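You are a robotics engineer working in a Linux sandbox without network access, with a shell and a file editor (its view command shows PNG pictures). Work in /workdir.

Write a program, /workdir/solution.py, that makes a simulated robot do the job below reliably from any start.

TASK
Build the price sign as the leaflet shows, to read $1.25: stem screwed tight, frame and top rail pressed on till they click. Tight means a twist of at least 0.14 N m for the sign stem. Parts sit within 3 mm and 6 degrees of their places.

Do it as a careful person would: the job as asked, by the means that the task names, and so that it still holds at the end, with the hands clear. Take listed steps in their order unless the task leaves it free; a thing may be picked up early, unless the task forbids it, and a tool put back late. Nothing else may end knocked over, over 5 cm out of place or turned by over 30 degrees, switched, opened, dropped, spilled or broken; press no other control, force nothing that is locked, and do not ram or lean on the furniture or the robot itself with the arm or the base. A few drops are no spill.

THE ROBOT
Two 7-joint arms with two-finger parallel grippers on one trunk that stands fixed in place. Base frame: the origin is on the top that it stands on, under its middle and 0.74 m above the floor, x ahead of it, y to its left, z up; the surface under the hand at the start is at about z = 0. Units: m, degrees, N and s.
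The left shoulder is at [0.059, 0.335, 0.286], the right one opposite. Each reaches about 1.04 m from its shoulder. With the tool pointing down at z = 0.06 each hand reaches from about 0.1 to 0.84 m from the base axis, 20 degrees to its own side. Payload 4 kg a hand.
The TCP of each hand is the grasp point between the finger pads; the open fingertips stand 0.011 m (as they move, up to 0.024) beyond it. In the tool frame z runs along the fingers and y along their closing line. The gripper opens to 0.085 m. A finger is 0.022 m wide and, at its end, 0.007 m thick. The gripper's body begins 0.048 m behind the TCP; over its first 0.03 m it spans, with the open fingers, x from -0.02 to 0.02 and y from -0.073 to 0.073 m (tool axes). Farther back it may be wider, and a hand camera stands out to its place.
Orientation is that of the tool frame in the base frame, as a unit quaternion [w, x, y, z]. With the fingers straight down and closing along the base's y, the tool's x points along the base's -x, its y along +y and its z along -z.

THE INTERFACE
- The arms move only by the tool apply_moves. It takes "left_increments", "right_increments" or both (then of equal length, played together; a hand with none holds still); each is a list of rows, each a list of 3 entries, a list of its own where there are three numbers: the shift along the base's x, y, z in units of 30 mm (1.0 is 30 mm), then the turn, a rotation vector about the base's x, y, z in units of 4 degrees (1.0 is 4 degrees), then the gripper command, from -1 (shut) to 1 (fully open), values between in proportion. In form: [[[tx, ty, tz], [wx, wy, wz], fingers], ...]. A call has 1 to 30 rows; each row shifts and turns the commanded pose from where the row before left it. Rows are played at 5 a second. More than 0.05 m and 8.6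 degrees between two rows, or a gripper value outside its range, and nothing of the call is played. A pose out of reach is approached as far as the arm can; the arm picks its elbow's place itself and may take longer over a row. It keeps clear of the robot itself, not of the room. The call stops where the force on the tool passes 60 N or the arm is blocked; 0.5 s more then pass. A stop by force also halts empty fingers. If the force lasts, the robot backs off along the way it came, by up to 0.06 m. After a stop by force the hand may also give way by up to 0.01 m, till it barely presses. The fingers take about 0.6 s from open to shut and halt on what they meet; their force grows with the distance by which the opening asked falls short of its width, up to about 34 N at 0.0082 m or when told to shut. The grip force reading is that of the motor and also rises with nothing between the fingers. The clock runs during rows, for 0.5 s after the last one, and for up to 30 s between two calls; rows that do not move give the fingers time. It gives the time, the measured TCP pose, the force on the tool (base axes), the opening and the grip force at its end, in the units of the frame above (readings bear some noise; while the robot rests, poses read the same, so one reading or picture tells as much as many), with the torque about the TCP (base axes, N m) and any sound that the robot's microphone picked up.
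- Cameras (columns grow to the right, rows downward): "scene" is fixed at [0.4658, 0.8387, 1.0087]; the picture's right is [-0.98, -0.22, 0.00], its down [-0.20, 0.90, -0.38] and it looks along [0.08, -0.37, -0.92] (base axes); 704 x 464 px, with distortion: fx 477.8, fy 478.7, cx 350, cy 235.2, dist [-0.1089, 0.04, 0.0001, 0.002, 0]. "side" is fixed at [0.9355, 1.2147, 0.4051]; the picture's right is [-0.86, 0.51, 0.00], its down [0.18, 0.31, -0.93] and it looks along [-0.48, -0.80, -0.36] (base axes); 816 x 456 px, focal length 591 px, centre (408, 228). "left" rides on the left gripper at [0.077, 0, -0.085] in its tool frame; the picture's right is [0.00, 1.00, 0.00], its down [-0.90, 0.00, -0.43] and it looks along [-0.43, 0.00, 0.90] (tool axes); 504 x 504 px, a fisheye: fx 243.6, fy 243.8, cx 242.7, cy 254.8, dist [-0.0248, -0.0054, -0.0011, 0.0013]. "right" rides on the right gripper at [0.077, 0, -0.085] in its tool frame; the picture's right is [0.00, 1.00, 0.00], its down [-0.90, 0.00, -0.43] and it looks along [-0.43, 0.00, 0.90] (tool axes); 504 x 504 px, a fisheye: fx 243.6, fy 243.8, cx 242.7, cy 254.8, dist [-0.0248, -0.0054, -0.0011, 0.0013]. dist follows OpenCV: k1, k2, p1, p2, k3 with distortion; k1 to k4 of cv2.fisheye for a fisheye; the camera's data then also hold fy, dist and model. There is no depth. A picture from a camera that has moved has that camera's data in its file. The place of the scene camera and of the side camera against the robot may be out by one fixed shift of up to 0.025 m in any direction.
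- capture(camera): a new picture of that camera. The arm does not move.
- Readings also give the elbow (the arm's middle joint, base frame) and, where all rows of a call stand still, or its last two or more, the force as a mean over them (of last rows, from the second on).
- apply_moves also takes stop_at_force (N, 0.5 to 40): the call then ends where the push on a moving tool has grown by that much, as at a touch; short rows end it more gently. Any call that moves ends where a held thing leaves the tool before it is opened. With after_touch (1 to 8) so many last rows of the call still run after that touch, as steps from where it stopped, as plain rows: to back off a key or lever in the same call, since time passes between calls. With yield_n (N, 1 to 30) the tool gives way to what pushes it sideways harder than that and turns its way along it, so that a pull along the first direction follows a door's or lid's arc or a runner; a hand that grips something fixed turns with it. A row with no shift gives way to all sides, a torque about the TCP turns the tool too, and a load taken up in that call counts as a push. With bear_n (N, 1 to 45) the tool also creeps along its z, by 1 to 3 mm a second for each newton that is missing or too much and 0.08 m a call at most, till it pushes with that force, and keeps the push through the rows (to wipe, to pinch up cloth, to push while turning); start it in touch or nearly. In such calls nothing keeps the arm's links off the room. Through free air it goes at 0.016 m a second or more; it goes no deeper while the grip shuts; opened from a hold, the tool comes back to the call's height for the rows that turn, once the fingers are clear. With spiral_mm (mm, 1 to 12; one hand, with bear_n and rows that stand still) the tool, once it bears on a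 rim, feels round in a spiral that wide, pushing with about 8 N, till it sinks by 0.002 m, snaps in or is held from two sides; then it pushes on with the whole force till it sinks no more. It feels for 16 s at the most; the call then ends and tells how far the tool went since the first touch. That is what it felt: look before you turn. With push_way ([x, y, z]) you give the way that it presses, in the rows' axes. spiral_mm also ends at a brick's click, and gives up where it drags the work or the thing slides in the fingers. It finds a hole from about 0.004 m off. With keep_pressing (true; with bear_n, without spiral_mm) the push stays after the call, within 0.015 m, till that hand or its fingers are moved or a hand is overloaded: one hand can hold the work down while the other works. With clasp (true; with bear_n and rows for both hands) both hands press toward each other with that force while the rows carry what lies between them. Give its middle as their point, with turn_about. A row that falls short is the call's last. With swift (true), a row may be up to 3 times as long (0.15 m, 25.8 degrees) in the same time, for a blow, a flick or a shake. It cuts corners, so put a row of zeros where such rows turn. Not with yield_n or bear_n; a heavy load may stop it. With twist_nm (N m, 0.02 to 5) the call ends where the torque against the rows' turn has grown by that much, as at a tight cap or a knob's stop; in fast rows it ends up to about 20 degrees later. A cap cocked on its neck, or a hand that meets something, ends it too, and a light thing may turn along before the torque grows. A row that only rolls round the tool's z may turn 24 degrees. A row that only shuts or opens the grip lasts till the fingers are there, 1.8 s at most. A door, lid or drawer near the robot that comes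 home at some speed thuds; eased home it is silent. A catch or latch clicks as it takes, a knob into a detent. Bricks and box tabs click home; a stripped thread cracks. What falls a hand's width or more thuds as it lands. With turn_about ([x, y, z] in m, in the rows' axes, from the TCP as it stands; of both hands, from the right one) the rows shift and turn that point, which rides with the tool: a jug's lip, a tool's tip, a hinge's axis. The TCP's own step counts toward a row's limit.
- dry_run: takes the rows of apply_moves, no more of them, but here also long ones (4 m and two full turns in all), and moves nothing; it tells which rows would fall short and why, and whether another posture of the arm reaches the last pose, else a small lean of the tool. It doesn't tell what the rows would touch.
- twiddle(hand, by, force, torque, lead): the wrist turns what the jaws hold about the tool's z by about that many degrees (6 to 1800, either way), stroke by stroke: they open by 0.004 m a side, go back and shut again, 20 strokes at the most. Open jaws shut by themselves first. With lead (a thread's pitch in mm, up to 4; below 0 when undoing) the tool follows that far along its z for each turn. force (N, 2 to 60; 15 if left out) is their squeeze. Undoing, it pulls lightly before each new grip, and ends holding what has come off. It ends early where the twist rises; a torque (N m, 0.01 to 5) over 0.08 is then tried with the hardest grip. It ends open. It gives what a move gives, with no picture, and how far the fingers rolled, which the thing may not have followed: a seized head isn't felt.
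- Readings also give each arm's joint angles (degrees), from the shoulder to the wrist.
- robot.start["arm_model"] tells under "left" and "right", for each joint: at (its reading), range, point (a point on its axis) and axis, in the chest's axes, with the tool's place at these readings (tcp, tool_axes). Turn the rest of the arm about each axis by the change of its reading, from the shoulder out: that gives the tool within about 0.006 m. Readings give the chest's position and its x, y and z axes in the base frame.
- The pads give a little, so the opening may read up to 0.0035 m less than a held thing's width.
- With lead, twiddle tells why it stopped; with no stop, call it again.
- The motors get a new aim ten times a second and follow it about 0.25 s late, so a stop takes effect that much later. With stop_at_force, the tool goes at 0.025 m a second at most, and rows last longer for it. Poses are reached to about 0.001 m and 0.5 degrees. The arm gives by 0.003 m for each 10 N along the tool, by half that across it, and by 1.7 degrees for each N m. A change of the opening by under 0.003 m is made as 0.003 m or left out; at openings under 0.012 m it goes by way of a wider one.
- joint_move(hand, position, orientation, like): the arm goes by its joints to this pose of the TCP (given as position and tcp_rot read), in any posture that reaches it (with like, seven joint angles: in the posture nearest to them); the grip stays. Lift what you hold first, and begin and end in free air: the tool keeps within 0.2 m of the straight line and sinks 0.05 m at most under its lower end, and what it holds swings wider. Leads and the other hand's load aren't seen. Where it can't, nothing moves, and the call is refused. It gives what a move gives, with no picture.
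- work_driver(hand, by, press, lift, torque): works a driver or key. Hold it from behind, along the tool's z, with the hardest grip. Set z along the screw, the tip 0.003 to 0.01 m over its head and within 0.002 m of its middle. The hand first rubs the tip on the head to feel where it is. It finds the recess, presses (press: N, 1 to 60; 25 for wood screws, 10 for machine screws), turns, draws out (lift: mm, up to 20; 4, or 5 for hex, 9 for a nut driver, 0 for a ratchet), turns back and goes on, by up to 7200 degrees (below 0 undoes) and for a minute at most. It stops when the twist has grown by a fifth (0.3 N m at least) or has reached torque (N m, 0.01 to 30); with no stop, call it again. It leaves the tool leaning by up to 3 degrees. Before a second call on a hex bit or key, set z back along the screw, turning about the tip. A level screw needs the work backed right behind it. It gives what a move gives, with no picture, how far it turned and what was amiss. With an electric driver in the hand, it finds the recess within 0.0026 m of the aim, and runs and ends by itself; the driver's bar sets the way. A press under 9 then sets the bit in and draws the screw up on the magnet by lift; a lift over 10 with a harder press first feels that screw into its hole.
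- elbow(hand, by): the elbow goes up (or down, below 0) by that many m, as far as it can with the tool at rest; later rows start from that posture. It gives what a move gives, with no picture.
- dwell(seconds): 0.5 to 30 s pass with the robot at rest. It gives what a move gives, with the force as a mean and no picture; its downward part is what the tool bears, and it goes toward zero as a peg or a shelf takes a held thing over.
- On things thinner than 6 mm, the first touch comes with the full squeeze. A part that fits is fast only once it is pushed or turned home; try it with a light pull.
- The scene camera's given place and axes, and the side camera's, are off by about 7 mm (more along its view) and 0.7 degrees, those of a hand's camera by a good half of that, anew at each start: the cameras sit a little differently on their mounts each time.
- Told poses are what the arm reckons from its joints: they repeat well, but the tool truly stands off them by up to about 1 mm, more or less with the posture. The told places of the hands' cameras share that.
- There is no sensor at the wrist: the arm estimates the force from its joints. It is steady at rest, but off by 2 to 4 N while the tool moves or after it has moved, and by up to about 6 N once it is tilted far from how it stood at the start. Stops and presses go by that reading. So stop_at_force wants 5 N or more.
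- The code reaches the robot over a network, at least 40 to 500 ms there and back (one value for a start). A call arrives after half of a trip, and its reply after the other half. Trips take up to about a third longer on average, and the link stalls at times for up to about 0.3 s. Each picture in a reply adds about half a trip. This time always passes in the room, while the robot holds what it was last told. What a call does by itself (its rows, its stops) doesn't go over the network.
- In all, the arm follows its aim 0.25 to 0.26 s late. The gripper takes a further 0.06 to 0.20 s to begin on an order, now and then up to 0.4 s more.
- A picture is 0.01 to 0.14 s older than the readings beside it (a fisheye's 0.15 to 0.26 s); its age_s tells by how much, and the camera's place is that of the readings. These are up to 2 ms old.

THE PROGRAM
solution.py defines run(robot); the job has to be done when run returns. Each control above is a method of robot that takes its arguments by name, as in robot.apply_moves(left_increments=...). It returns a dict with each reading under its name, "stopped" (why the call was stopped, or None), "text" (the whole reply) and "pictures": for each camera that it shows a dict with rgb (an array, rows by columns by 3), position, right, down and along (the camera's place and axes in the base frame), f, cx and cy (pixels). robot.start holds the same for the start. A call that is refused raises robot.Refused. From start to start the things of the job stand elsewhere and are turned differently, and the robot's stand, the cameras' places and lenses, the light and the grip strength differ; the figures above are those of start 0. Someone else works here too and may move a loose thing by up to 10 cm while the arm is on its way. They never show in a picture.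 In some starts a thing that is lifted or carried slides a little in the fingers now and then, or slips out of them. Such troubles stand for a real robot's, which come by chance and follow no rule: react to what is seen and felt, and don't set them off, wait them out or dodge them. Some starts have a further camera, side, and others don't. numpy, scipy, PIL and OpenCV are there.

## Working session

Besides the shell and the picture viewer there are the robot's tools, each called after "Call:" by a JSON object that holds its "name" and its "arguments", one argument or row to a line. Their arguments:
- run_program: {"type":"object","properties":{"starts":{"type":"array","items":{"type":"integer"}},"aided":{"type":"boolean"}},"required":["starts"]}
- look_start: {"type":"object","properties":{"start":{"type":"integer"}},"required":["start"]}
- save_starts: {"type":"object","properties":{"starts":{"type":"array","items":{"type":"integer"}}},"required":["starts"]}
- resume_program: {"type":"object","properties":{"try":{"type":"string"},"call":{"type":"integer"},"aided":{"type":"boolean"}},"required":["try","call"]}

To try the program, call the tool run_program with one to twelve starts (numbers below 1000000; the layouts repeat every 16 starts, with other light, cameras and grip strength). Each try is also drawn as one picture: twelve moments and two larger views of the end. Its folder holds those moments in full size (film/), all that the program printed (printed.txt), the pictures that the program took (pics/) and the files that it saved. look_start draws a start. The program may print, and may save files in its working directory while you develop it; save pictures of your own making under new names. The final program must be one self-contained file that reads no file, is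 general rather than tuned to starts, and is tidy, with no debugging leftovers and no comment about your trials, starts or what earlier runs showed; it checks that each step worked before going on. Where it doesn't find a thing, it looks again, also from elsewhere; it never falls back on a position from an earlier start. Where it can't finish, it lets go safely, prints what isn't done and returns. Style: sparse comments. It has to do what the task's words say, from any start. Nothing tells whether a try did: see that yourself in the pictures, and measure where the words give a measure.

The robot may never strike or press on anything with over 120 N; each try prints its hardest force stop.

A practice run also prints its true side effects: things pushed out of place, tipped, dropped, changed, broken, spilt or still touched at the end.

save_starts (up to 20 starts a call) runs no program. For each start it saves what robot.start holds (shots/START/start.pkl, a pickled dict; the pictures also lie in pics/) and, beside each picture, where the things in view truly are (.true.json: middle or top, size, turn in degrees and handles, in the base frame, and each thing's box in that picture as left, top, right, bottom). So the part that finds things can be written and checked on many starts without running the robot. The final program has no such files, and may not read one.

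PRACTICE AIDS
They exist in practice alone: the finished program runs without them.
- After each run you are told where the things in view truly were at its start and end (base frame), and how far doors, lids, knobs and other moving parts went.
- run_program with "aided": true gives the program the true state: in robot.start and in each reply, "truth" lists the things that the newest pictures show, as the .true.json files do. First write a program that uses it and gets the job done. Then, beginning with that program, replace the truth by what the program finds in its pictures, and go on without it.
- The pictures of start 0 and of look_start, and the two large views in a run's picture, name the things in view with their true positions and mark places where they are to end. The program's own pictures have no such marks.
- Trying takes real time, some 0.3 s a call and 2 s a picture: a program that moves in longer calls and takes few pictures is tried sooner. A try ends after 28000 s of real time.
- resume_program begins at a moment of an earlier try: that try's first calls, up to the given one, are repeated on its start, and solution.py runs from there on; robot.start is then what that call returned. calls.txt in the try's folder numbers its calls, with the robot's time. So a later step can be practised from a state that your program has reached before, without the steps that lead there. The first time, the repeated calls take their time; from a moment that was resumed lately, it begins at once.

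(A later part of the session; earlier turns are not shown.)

Call:
{"name": "run_program", "arguments": {
  "starts": [602,700,701,702,703,704,705,706,707,708,709,710],
  "aided": false
}}

```text
start 602: the program ran to its end; ended at 762 s after 348 calls; force stops 0; side effects: none; picture: runs/032_start602/film.png
truly, at the start (base frame, m): sign foot middle [0.493, 0.545, 0.016], turned 15.0 degrees; sale flash middle [0.74, 0.677, 0.044], turned -128.0 degrees; dollar tile middle [0.392, 0.316, 0.038], turned -140.0 degrees; numeral one tile middle [0.492, 0.308, 0.038], turned -140.0 degrees; numeral two tile middle [0.437, 0.262, 0.038], turned -140.0 degrees; numeral five tile middle [0.403, 0.416, 0.038], turned -140.0 degrees; sign stem middle [0.601, 0.41, 0.012], turned 90.0 degrees; sign frame middle [0.775, 0.599, 0.059], turned -128.0 degrees; top rail middle [0.633, 0.734, 0.008], turned -109.0 degrees; numeral seven tile middle [0.447, 0.362, 0.038], turned -140.0 degrees; numeral nine tile middle [0.347, 0.37, 0.038], turned -140.0 degrees; numeral block middle [0.42, 0.339, 0.01], turned -140.0 degrees; leaflet middle [0.744, 0.316, 0.133], turned -135.0 degrees; fitting block middle [0.743, 0.624, 0.01], turned -128.0 degrees; orange t-shirt middle [0.089, 0.135, 0.035], its own corners (two of the hem, then the upper outer ends) [[0.007, 0.193, 0.002], [0.052, 0.114, 0.001], [0.088, 0.036, 0.001], [0.12, 0.222, 0.001]], the middle of its top edge [0.185, 0.094, 0.01], 22% lying open
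truly, at the end (base frame, m): sign foot middle [0.493, 0.545, 0.016], turned 14.0 degrees; sale flash middle [0.493, 0.545, 0.22], turned -136.0 degrees; dollar tile middle [0.541, 0.593, 0.136], turned -135.0 degrees; numeral one tile middle [0.509, 0.56, 0.136], turned -136.0 degrees; numeral two tile middle [0.477, 0.53, 0.136], turned -135.0 degrees; numeral five tile middle [0.445, 0.497, 0.136], turned -135.0 degrees; sign stem middle [0.493, 0.545, 0.056], turned 134.0 degrees; sign frame middle [0.493, 0.545, 0.129], turned -135.0 degrees; top rail middle [0.493, 0.545, 0.185], turned 45.0 degrees; numeral nine tile middle [0.348, 0.369, 0.038], turned -140.0 degrees; numeral seven tile middle [0.448, 0.361, 0.038], turned -140.0 degrees; orange t-shirt middle [0.089, 0.135, 0.035], its own corners (two of the hem, then the upper outer ends) [[0.007, 0.193, 0.002], [0.052, 0.114, 0.001], [0.088, 0.036, 0.001], [0.12, 0.222, 0.001]], the middle of its top edge [0.185, 0.094, 0.01], 22% lying open; numeral block middle [0.42, 0.338, 0.01], turned -140.0 degrees
The sign is built.

start 700: the program ran to its end; ended at 895 s after 369 calls; force stops 0; side effects: none; picture: runs/032_start700/film.png
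truly, at the start (base frame, m): sign foot middle [0.6, 0.432, 0.016], turned -123.0 degrees; sale flash middle [0.731, 0.657, 0.044], turned -118.0 degrees; dollar tile middle [0.406, 0.295, 0.038], turned -136.0 degrees; numeral one tile middle [0.506, 0.295, 0.038], turned -136.0 degrees; numeral two tile middle [0.454, 0.245, 0.038], turned -136.0 degrees; numeral five tile middle [0.409, 0.396, 0.038], turned -136.0 degrees; sign stem middle [0.559, 0.558, 0.012], turned 40.0 degrees; sign frame middle [0.779, 0.586, 0.059], turned -118.0 degrees; top rail middle [0.648, 0.734, 0.008], turned 25.0 degrees; numeral seven tile middle [0.458, 0.345, 0.038], turned -136.0 degrees; numeral nine tile middle [0.357, 0.346, 0.038], turned -136.0 degrees; numeral block middle [0.432, 0.32, 0.01], turned -136.0 degrees; orange t-shirt middle [0.089, 0.135, 0.035], its own corners (two of the hem, then the upper outer ends) [[0.007, 0.193, 0.002], [0.052, 0.114, 0.001], [0.088, 0.036, 0.001], [0.12, 0.222, 0.001]], the middle of its top edge [0.185, 0.094, 0.01], 22% lying open; fitting block middle [0.743, 0.605, 0.01], turned -118.0 degrees
truly, at the end (base frame, m): sign foot middle [0.6, 0.432, 0.016], turned -127.0 degrees; sale flash middle [0.601, 0.432, 0.22], turned -135.0 degrees; dollar tile middle [0.647, 0.48, 0.136], turned -135.0 degrees; numeral one tile middle [0.615, 0.448, 0.136], turned -135.0 degrees; numeral two tile middle [0.584, 0.416, 0.136], turned -135.0 degrees; numeral five tile middle [0.551, 0.384, 0.136], turned -135.0 degrees; sign stem middle [0.6, 0.432, 0.056], turned 114.0 degrees; sign frame middle [0.6, 0.432, 0.129], turned -135.0 degrees; top rail middle [0.6, 0.432, 0.185], turned 45.0 degrees; numeral nine tile middle [0.357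, 0.346, 0.038], turned -136.0 degrees; numeral seven tile middle [0.457, 0.345, 0.038], turned -136.0 degrees; orange t-shirt middle [0.089, 0.135, 0.035], its own corners (two of the hem, then the upper outer ends) [[0.007, 0.193, 0.002], [0.052, 0.114, 0.001], [0.088, 0.036, 0.001], [0.12, 0.222, 0.001]], the middle of its top edge [0.185, 0.094, 0.01], 22% lying open; numeral block middle [0.432, 0.32, 0.01], turned -136.0 degrees
Trouble: the stem is not tight
The sign is built.

start 701: the program ran to its end; ended at 822 s after 405 calls; force stops 0; side effects: none; picture: runs/032_start701/film.png
truly, at the start (base frame, m): sign foot middle [0.561, 0.463, 0.016], turned 50.0 degrees; sale flash middle [0.741, 0.632, 0.044], turned -128.0 degrees; dollar tile middle [0.434, 0.282, 0.038], turned -145.0 degrees; numeral one tile middle [0.533, 0.265, 0.038], turned -145.0 degrees; numeral two tile middle [0.473, 0.224, 0.038], turned -145.0 degrees; numeral five tile middle [0.453, 0.381, 0.038], turned -145.0 degrees; sign stem middle [0.528, 0.63, 0.012], turned -134.0 degrees; sign frame middle [0.776, 0.555, 0.059], turned -128.0 degrees; top rail middle [0.641, 0.747, 0.008], turned -159.0 degrees; numeral nine tile middle [0.394, 0.34, 0.038], turned -145.0 degrees; numeral seven tile middle [0.493, 0.323, 0.038], turned -145.0 degrees; numeral block middle [0.463, 0.302, 0.01], turned -145.0 degrees; orange t-shirt middle [0.089, 0.135, 0.035], its own corners (two of the hem, then the upper outer ends) [[0.007, 0.193, 0.002], [0.052, 0.114, 0.001], [0.088, 0.036, 0.001], [0.12, 0.222, 0.001]], the middle of its top edge [0.185, 0.094, 0.01], 22% lying open; leaflet middle [0.782, 0.308, 0.133], turned -138.0 degrees
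truly, at the end (base frame, m): sign foot middle [0.559, 0.462, 0.016], turned 47.0 degrees; sale flash middle [0.741, 0.632, 0.044], turned -128.0 degrees; dollar tile middle [0.577, 0.528, 0.136], turned -105.0 degrees; numeral one tile middle [0.565, 0.484, 0.136], turned -105.0 degrees; numeral two tile middle [0.489, 0.494, 0.009], turned -119.0 degrees; numeral five tile middle [0.453, 0.382, 0.038], turned -145.0 degrees; sign stem middle [0.559, 0.462, 0.056], turned 117.0 degrees; sign frame middle [0.559, 0.462, 0.129], turned -105.0 degrees; top rail middle [0.641, 0.747, 0.008], turned -159.0 degrees; numeral nine tile middle [0.393, 0.341, 0.038], turned -145.0 degrees; orange t-shirt middle [0.095, 0.134, 0.031], its own corners (two of the hem, then the upper outer ends) [[0.003, 0.191, 0.003], [0.052, 0.114, 0.001], [0.094, 0.034, 0.002], [0.12, 0.222, 0.001]], the middle of its top edge [0.185, 0.094, 0.01], 22% lying open; numeral seven tile middle [0.492, 0.324, 0.038], turned -145.0 degrees; numeral block middle [0.463, 0.303, 0.01], turned -145.0 degrees
Trouble: the tile 1. slipped out of the fingers
Trouble: the left arm was stopped on its way (stopped in row 1 (left hand): the held thing left the tool; the commanded pose is now the measured one)
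Trouble: a call was refused (row 1 steps farther than a row can; nothing moved)
Trouble: a call was refused (row 1 steps farther than a row can; nothing moved)
Trouble: a call was refused (row 1 steps farther than a row can; nothing moved)
Trouble: a call was refused (row 1 steps farther than a row can; nothing moved)
Trouble: a call was refused (row 1 steps farther than a row can; nothing moved)
Trouble: the right arm did not reach its aim
Trouble: the right arm did not reach its aim
Trouble: the right arm did not reach its aim
Trouble: the right arm did not reach its aim
Trouble: the right arm did not reach its aim
Trouble: the right arm did not reach its aim
Trouble: the right arm did not reach its aim
Trouble: the right arm did not reach its aim
Trouble: the right arm did not reach its aim
Trouble: the right arm did not reach its aim
Trouble: the right arm did not reach its aim
Not done: put tile 2 in; put tile 5 in; press the rail on; put the flash in

start 702: the program ran to its end; ended at 1184 s after 513 calls; force stops 0; side effects: none; picture: runs/032_start702/film.png
truly, at the start (base frame, m): sign foot middle [0.615, 0.427, 0.016], turned -62.0 degrees; sale flash middle [0.718, 0.699, 0.044], turned -133.0 degrees; dollar tile middle [0.424, 0.335, 0.038], turned -132.0 degrees; numeral one tile middle [0.524, 0.341, 0.038], turned -132.0 degrees; numeral two tile middle [0.476, 0.288, 0.038], turned -132.0 degrees; numeral five tile middle [0.421, 0.435, 0.038], turned -132.0 degrees; sign stem middle [0.514, 0.504, 0.012], turned -25.0 degrees; sign frame middle [0.746, 0.619, 0.059], turned -133.0 degrees; top rail middle [0.592, 0.709, 0.008], turned -157.0 degrees; numeral seven tile middle [0.473, 0.388, 0.038], turned -132.0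 degrees; numeral nine tile middle [0.372, 0.382, 0.038], turned -132.0 degrees; numeral block middle [0.448, 0.361, 0.01], turned -132.0 degrees; fitting block middle [0.716, 0.646, 0.01], turned -133.0 degrees; orange t-shirt middle [0.089, 0.135, 0.035], its own corners (two of the hem, then the upper outer ends) [[0.007, 0.193, 0.002], [0.052, 0.114, 0.001], [0.088, 0.036, 0.001], [0.12, 0.222, 0.001]], the middle of its top edge [0.185, 0.094, 0.01], 22% lying open; leaflet middle [0.698, 0.231, 0.133], turned -135.0 degrees
truly, at the end (base frame, m): sign foot middle [0.615, 0.427, 0.016], turned -62.0 degrees; sale flash middle [0.616, 0.427, 0.22], turned -135.0 degrees; dollar tile middle [0.663, 0.474, 0.136], turned -135.0 degrees; numeral one tile middle [0.631, 0.442, 0.136], turned -134.0 degrees; numeral two tile middle [0.6, 0.411, 0.136], turned -135.0 degrees; numeral five tile middle [0.568, 0.378, 0.136], turned -135.0 degrees; sign stem middle [0.615, 0.427, 0.056], turned 97.0 degrees; sign frame middle [0.615, 0.427, 0.129], turned -135.0 degrees; top rail middle [0.615, 0.427, 0.185], turned 45.0 degrees; numeral nine tile middle [0.374, 0.38, 0.038], turned -132.0 degrees; numeral seven tile middle [0.474, 0.387, 0.038], turned -132.0 degrees; orange t-shirt middle [0.089, 0.135, 0.035], its own corners (two of the hem, then the upper outer ends) [[0.007, 0.193, 0.002], [0.052, 0.114, 0.001], [0.088, 0.036, 0.001], [0.12, 0.222, 0.001]], the middle of its top edge [0.185, 0.094, 0.01], 22% lying open; numeral block middle [0.45, 0.36, 0.01], turned -132.0 degrees; fitting block middle [0.717, 0.645, 0.01], turned -133.0 degrees
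Trouble: the left arm did not reach its aim
Trouble: the left arm did not reach its aim
The sign is built.

start 703: the program ran to its end; ended at 795 s after 363 calls; force stops 0; side effects: none; picture: runs/032_start703/film.png
truly, at the start (base frame, m): sign foot middle [0.592, 0.521, 0.016], turned -143.0 degrees; sale flash middle [0.73, 0.752, 0.044], turned -119.0 degrees; dollar tile middle [0.502, 0.33, 0.038], turned -142.0 degrees; numeral one tile middle [0.602, 0.32, 0.038], turned -142.0 degrees; numeral two tile middle [0.545, 0.275, 0.038], turned -142.0 degrees; numeral five tile middle [0.515, 0.43, 0.038], turned -142.0 degrees; sign stem middle [0.375, 0.417, 0.012], turned -35.0 degrees; sign frame middle [0.777, 0.681, 0.059], turned -119.0 degrees; top rail middle [0.482, 0.583, 0.008], turned 46.0 degrees; numeral nine tile middle [0.458, 0.385, 0.038], turned -142.0 degrees; numeral seven tile middle [0.558, 0.375, 0.038], turned -142.0 degrees; numeral block middle [0.53, 0.352, 0.01], turned -142.0 degrees; orange t-shirt middle [0.125, 0.17, 0.035], its own corners (two of the hem, then the upper outer ends) [[0.042, 0.229, 0.002], [0.087, 0.149, 0.001], [0.123, 0.071, 0.001], [0.155, 0.258, 0.001]], the middle of its top edge [0.22, 0.129, 0.01], 22% lying open; fitting block middle [0.742, 0.7, 0.01], turned -119.0 degrees
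truly, at the end (base frame, m): sign foot middle [0.589, 0.529, 0.016], turned -147.0 degrees; sale flash middle [0.588, 0.529, 0.22], turned -135.0 degrees; dollar tile middle [0.637, 0.576, 0.136], turned -136.0 degrees; numeral one tile middle [0.606, 0.545, 0.136], turned -136.0 degrees; numeral two tile middle [0.573, 0.513, 0.136], turned -135.0 degrees; numeral five tile middle [0.541, 0.481, 0.136], turned -136.0 degrees; sign stem middle [0.589, 0.529, 0.056], turned 128.0 degrees; sign frame middle [0.589, 0.529, 0.129], turned -135.0 degrees; top rail middle [0.589, 0.529, 0.185], turned 45.0 degrees; numeral nine tile middle [0.458, 0.385, 0.038], turned -142.0 degrees; orange t-shirt middle [0.125, 0.17, 0.035], its own corners (two of the hem, then the upper outer ends) [[0.042, 0.229, 0.002], [0.087, 0.149, 0.001], [0.123, 0.071, 0.001], [0.155, 0.258, 0.001]], the middle of its top edge [0.22, 0.129, 0.01], 22% lying open; numeral seven tile middle [0.558, 0.375, 0.038], turned -142.0 degrees; numeral block middle [0.53, 0.353, 0.01], turned -142.0 degrees
Trouble: the stem is not tight
The sign is built.

start 704: the program ran to its end; ended at 1043 s after 464 calls; force stops 0; side effects: none; picture: runs/032_start704/film.png
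truly, at the start (base frame, m): sign foot middle [0.603, 0.432, 0.016], turned 150.0 degrees; sale flash middle [0.745, 0.639, 0.044], turned -129.0 degrees; dollar tile middle [0.444, 0.249, 0.038], turned -137.0 degrees; numeral one tile middle [0.544, 0.247, 0.038], turned -137.0 degrees; numeral two tile middle [0.492, 0.198, 0.038], turned -137.0 degrees; numeral five tile middle [0.449, 0.349, 0.038], turned -137.0 degrees; sign stem middle [0.471, 0.576, 0.012], turned 78.0 degrees; sign frame middle [0.778, 0.56, 0.059], turned -129.0 degrees; top rail middle [0.633, 0.716, 0.008], turned -96.0 degrees; numeral nine tile middle [0.396, 0.3, 0.038], turned -137.0 degrees; numeral block middle [0.47, 0.273, 0.01], turned -137.0 degrees; numeral seven tile middle [0.497, 0.298, 0.038], turned -137.0 degrees; orange t-shirt middle [0.089, 0.135, 0.035], its own corners (two of the hem, then the upper outer ends) [[0.007, 0.193, 0.002], [0.052, 0.114, 0.001], [0.088, 0.036, 0.001], [0.12, 0.222, 0.001]], the middle of its top edge [0.185, 0.094, 0.01], 22% lying open
truly, at the end (base frame, m): sign foot middle [0.604, 0.432, 0.016], turned 146.0 degrees; sale flash middle [0.604, 0.432, 0.22], turned -135.0 degrees; dollar tile middle [0.651, 0.48, 0.136], turned -135.0 degrees; numeral one tile middle [0.62, 0.448, 0.136], turned -134.0 degrees; numeral two tile middle [0.588, 0.417, 0.136], turned -135.0 degrees; numeral five tile middle [0.556, 0.383, 0.136], turned -135.0 degrees; sign stem middle [0.604, 0.432, 0.056], turned -160.0 degrees; sign frame middle [0.604, 0.432, 0.129], turned -135.0 degrees; top rail middle [0.604, 0.432, 0.185], turned 45.0 degrees; orange t-shirt middle [0.089, 0.135, 0.035], its own corners (two of the hem, then the upper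 outer ends) [[0.007, 0.193, 0.002], [0.052, 0.114, 0.001], [0.088, 0.036, 0.001], [0.12, 0.222, 0.001]], the middle of its top edge [0.185, 0.094, 0.01], 22% lying open; numeral nine tile middle [0.396, 0.299, 0.038], turned -136.0 degrees; numeral seven tile middle [0.496, 0.298, 0.038], turned -136.0 degrees; numeral block middle [0.47, 0.273, 0.01], turned -136.0 degrees
Trouble: the stem slipped out of the fingers
Trouble: the stem is not where it was seen
Trouble: the stem is not where it was seen
Trouble: the stem is not tight
The sign is built.

start 705: the program ran to its end; ended at 856 s after 394 calls; force stops 0; side effects: none; picture: runs/032_start705/film.png
truly, at the start (base frame, m): sign foot middle [0.619, 0.431, 0.016], turned -151.0 degrees; sale flash middle [0.791, 0.645, 0.044], turned -145.0 degrees; dollar tile middle [0.399, 0.307, 0.038], turned -143.0 degrees; numeral one tile middle [0.498, 0.294, 0.038], turned -143.0 degrees; numeral two tile middle [0.441, 0.251, 0.038], turned -143.0 degrees; numeral five tile middle [0.415, 0.406, 0.038], turned -143.0 degrees; sign stem middle [0.696, 0.687, 0.012], turned 74.0 degrees; sign frame middle [0.802, 0.561, 0.059], turned -145.0 degrees; top rail middle [0.586, 0.705, 0.008], turned 25.0 degrees; numeral seven tile middle [0.456, 0.35, 0.038], turned -143.0 degrees; numeral nine tile middle [0.357, 0.363, 0.038], turned -143.0 degrees; numeral block middle [0.428, 0.328, 0.01], turned -143.0 degrees; orange t-shirt middle [0.089, 0.135, 0.035], its own corners (two of the hem, then the upper outer ends) [[0.007, 0.193, 0.002], [0.052, 0.114, 0.001], [0.088, 0.036, 0.001], [0.12, 0.222, 0.001]], the middle of its top edge [0.185, 0.094, 0.01], 22% lying open
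truly, at the end (base frame, m): sign foot middle [0.619, 0.431, 0.016], turned -151.0 degrees; sale flash middle [0.619, 0.431, 0.22], turned -135.0 degrees; dollar tile middle [0.667, 0.478, 0.136], turned -135.0 degrees; numeral one tile middle [0.634, 0.447, 0.136], turned -135.0 degrees; numeral two tile middle [0.603, 0.416, 0.136], turned -135.0 degrees; numeral five tile middle [0.57, 0.383, 0.136], turned -135.0 degrees; sign stem middle [0.619, 0.431, 0.056], turned 137.0 degrees; sign frame middle [0.619, 0.431, 0.129], turned -135.0 degrees; top rail middle [0.619, 0.431, 0.185], turned 45.0 degrees; numeral nine tile middle [0.359, 0.36, 0.038], turned -143.0 degrees; numeral seven tile middle [0.458, 0.347, 0.038], turned -143.0 degrees; orange t-shirt middle [0.089, 0.135, 0.035], its own corners (two of the hem, then the upper outer ends) [[0.007, 0.193, 0.002], [0.052, 0.114, 0.001], [0.088, 0.036, 0.001], [0.12, 0.222, 0.001]], the middle of its top edge [0.185, 0.094, 0.01], 22% lying open; numeral block middle [0.429, 0.325, 0.01], turned -143.0 degrees
Trouble: the tile 5 slipped out of the fingers
The sign is built.

start 706: the program ran to its end; ended at 768 s after 357 calls; force stops 0; side effects: none; picture: runs/032_start706/film.png
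truly, at the start (base frame, m): sign foot middle [0.449, 0.556, 0.016], turned 43.0 degrees; sale flash middle [0.754, 0.598, 0.044], turned -131.0 degrees; dollar tile middle [0.399, 0.304, 0.038], turned -137.0 degrees; numeral one tile middle [0.5, 0.303, 0.038], turned -137.0 degrees; numeral two tile middle [0.447, 0.254, 0.038], turned -137.0 degrees; numeral five tile middle [0.404, 0.405, 0.038], turned -137.0 degrees; sign stem middle [0.592, 0.644, 0.012], turned -117.0 degrees; sign frame middle [0.784, 0.518, 0.059], turned -131.0 degrees; top rail middle [0.58, 0.401, 0.008], turned -3.0 degrees; numeral seven tile middle [0.452, 0.354, 0.038], turned -137.0 degrees; numeral nine tile middle [0.351, 0.355, 0.038], turned -137.0 degrees; numeral block middle [0.426, 0.329, 0.01], turned -137.0 degrees; orange t-shirt middle [0.089, 0.135, 0.035], its own corners (two of the hem, then the upper outer ends) [[0.007, 0.193, 0.002], [0.052, 0.114, 0.001], [0.088, 0.036, 0.001], [0.12, 0.222, 0.001]], the middle of its top edge [0.185, 0.094, 0.01], 22% lying open; fitting block middle [0.754, 0.545, 0.01], turned -131.0 degrees
truly, at the end (base frame, m): sign foot middle [0.449, 0.556, 0.016], turned 39.0 degrees; sale flash middle [0.449, 0.556, 0.22], turned -136.0 degrees; dollar tile middle [0.497, 0.603, 0.136], turned -136.0 degrees; numeral one tile middle [0.465, 0.573, 0.136], turned -136.0 degrees; numeral two tile middle [0.433, 0.541, 0.136], turned -136.0 degrees; numeral five tile middle [0.401, 0.509, 0.136], turned -136.0 degrees; sign stem middle [0.449, 0.556, 0.056], turned 136.0 degrees; sign frame middle [0.449, 0.556, 0.129], turned -136.0 degrees; top rail middle [0.449, 0.556, 0.185], turned 44.0 degrees; numeral nine tile middle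 [0.351, 0.355, 0.038], turned -136.0 degrees; numeral seven tile middle [0.452, 0.354, 0.038], turned -136.0 degrees; orange t-shirt middle [0.089, 0.135, 0.035], its own corners (two of the hem, then the upper outer ends) [[0.007, 0.193, 0.002], [0.052, 0.114, 0.001], [0.088, 0.036, 0.001], [0.12, 0.222, 0.001]], the middle of its top edge [0.185, 0.094, 0.01], 22% lying open; numeral block middle [0.425, 0.329, 0.01], turned -136.0 degrees
Trouble: the stem is not tight
The sign is built.

start 707: the program ran to its end; ended at 945 s after 383 calls; force stops 0; side effects: none; picture: runs/032_start707/film.png
truly, at the start (base frame, m): sign foot middle [0.559, 0.481, 0.016], turned -34.0 degrees; sale flash middle [0.762, 0.647, 0.044], turned -159.0 degrees; dollar tile middle [0.405, 0.277, 0.038], turned -130.0 degrees; numeral one tile middle [0.505, 0.287, 0.038], turned -130.0 degrees; numeral two tile middle [0.458, 0.232, 0.038], turned -130.0 degrees; numeral five tile middle [0.398, 0.377, 0.038], turned -130.0 degrees; sign stem middle [0.584, 0.313, 0.012], turned -53.0 degrees; sign frame middle [0.752, 0.562, 0.059], turned -159.0 degrees; top rail middle [0.599, 0.687, 0.008], turned 35.0 degrees; numeral seven tile middle [0.452, 0.332, 0.038], turned -130.0 degrees; numeral nine tile middle [0.352, 0.323, 0.038], turned -130.0 degrees; numeral block middle [0.428, 0.305, 0.01], turned -130.0 degrees; orange t-shirt middle [0.089, 0.135, 0.035], its own corners (two of the hem, then the upper outer ends) [[0.007, 0.193, 0.002], [0.052, 0.114, 0.001], [0.088, 0.036, 0.001], [0.12, 0.222, 0.001]], the middle of its top edge [0.185, 0.094, 0.01], 22% lying open; fitting block middle [0.737, 0.599, 0.01], turned -159.0 degrees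; leaflet middle [0.778, 0.291, 0.133], turned -135.0 degrees
truly, at the end (base frame, m): sign foot middle [0.559, 0.483, 0.016], turned -38.0 degrees; sale flash middle [0.559, 0.483, 0.22], turned -135.0 degrees; dollar tile middle [0.606, 0.53, 0.136], turned -136.0 degrees; numeral one tile middle [0.575, 0.499, 0.136], turned -135.0 degrees; numeral two tile middle [0.542, 0.468, 0.136], turned -135.0 degrees; numeral five tile middle [0.511, 0.435, 0.136], turned -135.0 degrees; sign stem middle [0.559, 0.483, 0.056], turned 100.0 degrees; sign frame middle [0.559, 0.483, 0.129], turned -135.0 degrees; top rail middle [0.559, 0.483, 0.185], turned 45.0 degrees; orange t-shirt middle [0.089, 0.135, 0.035], its own corners (two of the hem, then the upper outer ends) [[0.007, 0.193, 0.002], [0.052, 0.114, 0.001], [0.088, 0.036, 0.001], [0.12, 0.222, 0.001]], the middle of its top edge [0.185, 0.094, 0.01], 22% lying open; numeral seven tile middle [0.451, 0.333, 0.038], turned -130.0 degrees; numeral nine tile middle [0.351, 0.323, 0.038], turned -130.0 degrees; numeral block middle [0.428, 0.305, 0.01], turned -130.0 degrees
The sign is built.

start 708: the program ran to its end; ended at 735 s after 343 calls; force stops 0; side effects: none; picture: runs/032_start708/film.png
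truly, at the start (base frame, m): sign foot middle [0.494, 0.513, 0.016], turned -47.0 degrees; sale flash middle [0.785, 0.638, 0.044], turned -139.0 degrees; dollar tile middle [0.445, 0.284, 0.038], turned -143.0 degrees; numeral one tile middle [0.544, 0.271, 0.038], turned -143.0 degrees; numeral two tile middle [0.487, 0.228, 0.038], turned -143.0 degrees; numeral five tile middle [0.46, 0.383, 0.038], turned -143.0 degrees; sign stem middle [0.664, 0.458, 0.012], turned -80.0 degrees; sign frame middle [0.804, 0.555, 0.059], turned -139.0 degrees; top rail middle [0.636, 0.678, 0.008], turned -92.0 degrees; numeral nine tile middle [0.403, 0.34, 0.038], turned -143.0 degrees; numeral seven tile middle [0.502, 0.327, 0.038], turned -143.0 degrees; numeral block middle [0.473, 0.305, 0.01], turned -143.0 degrees; fitting block middle [0.777, 0.585, 0.01], turned -139.0 degrees; orange t-shirt middle [0.089, 0.135, 0.035], its own corners (two of the hem, then the upper outer ends) [[0.007, 0.193, 0.002], [0.052, 0.114, 0.001], [0.088, 0.036, 0.001], [0.12, 0.222, 0.001]], the middle of its top edge [0.185, 0.094, 0.01], 22% lying open
truly, at the end (base frame, m): sign foot middle [0.494, 0.513, 0.016], turned -47.0 degrees; sale flash middle [0.495, 0.513, 0.22], turned -135.0 degrees; dollar tile middle [0.543, 0.561, 0.136], turned -135.0 degrees; numeral one tile middle [0.51, 0.529, 0.136], turned -135.0 degrees; numeral two tile middle [0.478, 0.498, 0.136], turned -135.0 degrees; numeral five tile middle [0.447, 0.465, 0.136], turned -135.0 degrees; sign stem middle [0.494, 0.513, 0.056], turned 117.0 degrees; sign frame middle [0.494, 0.513, 0.129], turned -135.0 degrees; top rail middle [0.494, 0.513, 0.185], turned 45.0 degrees; numeral nine tile middle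 [0.402, 0.34, 0.038], turned -143.0 degrees; orange t-shirt middle [0.089, 0.135, 0.035], its own corners (two of the hem, then the upper outer ends) [[0.007, 0.193, 0.002], [0.052, 0.114, 0.001], [0.088, 0.036, 0.001], [0.12, 0.222, 0.001]], the middle of its top edge [0.185, 0.094, 0.01], 22% lying open; numeral seven tile middle [0.502, 0.327, 0.038], turned -143.0 degrees; numeral block middle [0.473, 0.305, 0.01], turned -143.0 degrees
The sign is built.

start 709: the program ran to its end; ended at 1135 s after 448 calls; force stops 0; side effects: none; picture: runs/032_start709/film.png
truly, at the start (base frame, m): sign foot middle [0.59, 0.445, 0.016], turned -64.0 degrees; sale flash middle [0.78, 0.645, 0.044], turned -159.0 degrees; dollar tile middle [0.364, 0.362, 0.038], turned -150.0 degrees; numeral one tile middle [0.461, 0.337, 0.038], turned -150.0 degrees; numeral two tile middle [0.398, 0.301, 0.038], turned -150.0 degrees; numeral five tile middle [0.391, 0.459, 0.038], turned -150.0 degrees; sign stem middle [0.505, 0.266, 0.012], turned -112.0 degrees; sign frame middle [0.769, 0.561, 0.059], turned -159.0 degrees; top rail middle [0.567, 0.65, 0.008], turned -107.0 degrees; numeral seven tile middle [0.426, 0.398, 0.038], turned -150.0 degrees; numeral nine tile middle [0.329, 0.423, 0.038], turned -150.0 degrees; numeral block middle [0.395, 0.38, 0.01], turned -150.0 degrees; orange t-shirt middle [0.089, 0.135, 0.035], its own corners (two of the hem, then the upper outer ends) [[0.007, 0.193, 0.002], [0.052, 0.114, 0.001], [0.088, 0.036, 0.001], [0.12, 0.222, 0.001]], the middle of its top edge [0.185, 0.094, 0.01], 22% lying open; fitting block middle [0.755, 0.598, 0.01], turned -159.0 degrees
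truly, at the end (base frame, m): sign foot middle [0.59, 0.445, 0.016], turned -64.0 degrees; sale flash middle [0.59, 0.445, 0.22], turned -135.0 degrees; dollar tile middle [0.638, 0.492, 0.136], turned -135.0 degrees; numeral one tile middle [0.605, 0.461, 0.136], turned -135.0 degrees; numeral two tile middle [0.574, 0.43, 0.136], turned -135.0 degrees; numeral five tile middle [0.542, 0.398, 0.136], turned -135.0 degrees; sign stem middle [0.59, 0.445, 0.056], turned 128.0 degrees; sign frame middle [0.59, 0.445, 0.129], turned -135.0 degrees; top rail middle [0.59, 0.445, 0.185], turned 45.0 degrees; numeral nine tile middle [0.329, 0.422, 0.038], turned -150.0 degrees; numeral seven tile middle [0.426, 0.397, 0.038], turned -150.0 degrees; numeral block middle [0.395, 0.379, 0.01], turned -150.0 degrees; orange t-shirt middle [0.089, 0.135, 0.035], its own corners (two of the hem, then the upper outer ends) [[0.007, 0.193, 0.002], [0.052, 0.114, 0.001], [0.088, 0.036, 0.001], [0.12, 0.222, 0.001]], the middle of its top edge [0.185, 0.094, 0.01], 22% lying open
Trouble: the stem is not where it was seen
Trouble: the tile 1. slipped out of the fingers
Trouble: the fingers missed the tile 1.
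The sign is built.

start 710: the program ran to its end; ended at 757 s after 341 calls; force stops 0; side effects: none; picture: runs/032_start710/film.png
truly, at the start (base frame, m): sign foot middle [0.612, 0.441, 0.016], turned -47.0 degrees; sale flash middle [0.772, 0.636, 0.044], turned -154.0 degrees; dollar tile middle [0.363, 0.379, 0.038], turned -135.0 degrees; numeral one tile middle [0.463, 0.381, 0.038], turned -135.0 degrees; numeral two tile middle [0.413, 0.33, 0.038], turned -135.0 degrees; numeral five tile middle [0.364, 0.479, 0.038], turned -135.0 degrees; sign stem middle [0.508, 0.582, 0.012], turned -5.0 degrees; sign frame middle [0.769, 0.551, 0.059], turned -154.0 degrees; top rail middle [0.622, 0.726, 0.008], turned -122.0 degrees; numeral seven tile middle [0.414, 0.43, 0.038], turned -135.0 degrees; numeral nine tile middle [0.313, 0.428, 0.038], turned -135.0 degrees; numeral block middle [0.388, 0.405, 0.01], turned -135.0 degrees; orange t-shirt middle [0.089, 0.135, 0.035], its own corners (two of the hem, then the upper outer ends) [[0.007, 0.193, 0.002], [0.052, 0.114, 0.001], [0.088, 0.036, 0.001], [0.12, 0.222, 0.001]], the middle of its top edge [0.185, 0.094, 0.01], 22% lying open; fitting block middle [0.751, 0.587, 0.01], turned -154.0 degrees
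truly, at the end (base frame, m): sign foot middle [0.612, 0.441, 0.016], turned -48.0 degrees; sale flash middle [0.612, 0.442, 0.22], turned -135.0 degrees; dollar tile middle [0.659, 0.49, 0.136], turned -135.0 degrees; numeral one tile middle [0.627, 0.458, 0.136], turned -134.0 degrees; numeral two tile middle [0.596, 0.426, 0.136], turned -134.0 degrees; numeral five tile middle [0.563, 0.393, 0.136], turned -135.0 degrees; sign stem middle [0.612, 0.441, 0.056], turned 115.0 degrees; sign frame middle [0.612, 0.441, 0.129], turned -135.0 degrees; top rail middle [0.612, 0.441, 0.185], turned 45.0 degrees; numeral seven tile middle [0.413, 0.431, 0.038], turned -135.0 degrees; numeral nine tile middle [0.313, 0.429, 0.038], turned -135.0 degrees; numeral block middle [0.388, 0.405, 0.01], turned -135.0 degrees; orange t-shirt middle [0.089, 0.135, 0.035], its own corners (two of the hem, then the upper outer ends) [[0.007, 0.193, 0.002], [0.052, 0.114, 0.001], [0.088, 0.036, 0.001], [0.12, 0.222, 0.001]], the middle of its top edge [0.185, 0.094, 0.01], 22% lying open
The sign is built.
```

```bash
cd /workdir; ls runs/032_start701; wc runs/032_start701/calls.txt; sed -n 255,410p runs/032_start701/calls.txt | cut -c1-170
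```

```text
calls.txt
film
film.png
pics
printed.txt
solution.py
 400 1600 9169 runs/032_start701/calls.txt
255 615.3 s apply_moves
256 617.0 s apply_moves
257 617.9 s elbow
258 620.6 s apply_moves
259 621.6 s elbow
260 624.1 s apply_moves
261 625.0 s elbow
262 630.4 s apply_moves
263 631.4 s elbow
264 636.0 s apply_moves
265 636.7 s apply_moves
266 638.9 s apply_moves
267 643.8 s elbow
268 645.6 s apply_moves
269 648.0 s apply_moves
270 649.7 s apply_moves
271 651.5 s apply_moves
272 653.0 s apply_moves
273 654.5 s apply_moves
274 655.7 s apply_moves
275 657.6 s apply_moves
276 659.0 s apply_moves
277 659.7 s apply_moves
278 661.1 s apply_moves
279 661.8 s apply_moves
280 662.6 s apply_moves
281 663.3 s apply_moves
282 664.1 s apply_moves
283 665.9 s apply_moves
284 667.5 s apply_moves
285 668.7 s apply_moves
286 671.3 s apply_moves
287 672.5 s apply_moves
288 673.3 s apply_moves
289 674.6 s apply_moves
290 675.4 s apply_moves
291 676.1 s apply_moves
292 676.9 s apply_moves
293 677.6 s apply_moves
294 680.2 s apply_moves
295 681.8 s apply_moves
296 683.0 s apply_moves
297 685.1 s apply_moves
298 686.2 s apply_moves
299 687.0 s apply_moves
300 688.4 s apply_moves
301 689.1 s apply_moves
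302 689.9 s apply_moves
303 690.6 s apply_moves
304 691.4 s apply_moves
305 693.2 s apply_moves
306 694.8 s apply_moves
307 696.0 s apply_moves
308 698.6 s apply_moves
309 699.8 s apply_moves
310 700.5 s apply_moves
311 701.9 s apply_moves
312 702.6 s apply_moves
313 703.4 s apply_moves
314 704.1 s apply_moves
315 704.9 s apply_moves
316 707.4 s apply_moves
317 709.0 s apply_moves
318 710.2 s apply_moves
319 712.8 s apply_moves
320 714.0 s apply_moves
321 714.8 s apply_moves
322 716.2 s apply_moves
323 717.0 s apply_moves
324 717.8 s apply_moves
325 718.5 s apply_moves
326 719.3 s apply_moves
327 721.8 s apply_moves
328 723.4 s apply_moves
329 724.6 s apply_moves
330 727.3 s apply_moves
331 728.5 s apply_moves
332 729.3 s apply_moves
333 730.6 s apply_moves
334 731.4 s apply_moves
335 732.1 s apply_moves
336 732.9 s apply_moves
337 733.8 s apply_moves
338 736.3 s apply_moves
339 737.9 s apply_moves
340 739.1 s apply_moves
341 741.8 s apply_moves
342 742.9 s apply_moves
343 743.7 s apply_moves
344 745.0 s apply_moves
345 745.8 s apply_moves
346 746.5 s apply_moves
347 747.3 s apply_moves
348 748.0 s apply_moves
349 750.2 s apply_moves
350 751.8 s apply_moves
351 753.0 s apply_moves
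352 754.9 s apply_moves
353 756.0 s apply_moves
354 756.7 s apply_moves
355 758.1 s apply_moves
356 758.8 s apply_moves
357 759.6 s apply_moves
358 760.4 s apply_moves
359 761.1 s apply_moves
360 763.1 s apply_moves
361 764.6 s apply_moves
362 765.8 s apply_moves
363 767.8 s apply_moves
364 768.9 s apply_moves
365 769.7 s apply_moves
366 771.0 s apply_moves
367 771.8 s apply_moves
368 772.6 s apply_moves
369 773.3 s apply_moves
370 774.1 s apply_moves
371 776.7 s apply_moves
372 778.2 s apply_moves
373 779.4 s apply_moves
374 782.1 s apply_moves
375 783.4 s apply_moves
376 784.2 s apply_moves
377 785.5 s apply_moves
378 786.3 s apply_moves
379 787.0 s apply_moves
380 787.8 s apply_moves
381 788.5 s apply_moves
382 790.3 s apply_moves
383 791.9 s apply_moves
384 793.1 s apply_moves
385 795.1 s apply_moves
386 796.2 s apply_moves
387 797.0 s apply_moves
388 798.5 s apply_moves
389 799.2 s apply_moves
390 800.0 s apply_moves
391 800.7 s apply_moves
392 801.5 s apply_moves
393 805.7 s apply_moves
394 809.4 s apply_moves
395 810.9 s apply_moves
396 812.4 s apply_moves
397 813.8 s apply_moves
398 817.6 s apply_moves
399 820.1 s apply_moves
400 821.7 s apply_moves
```

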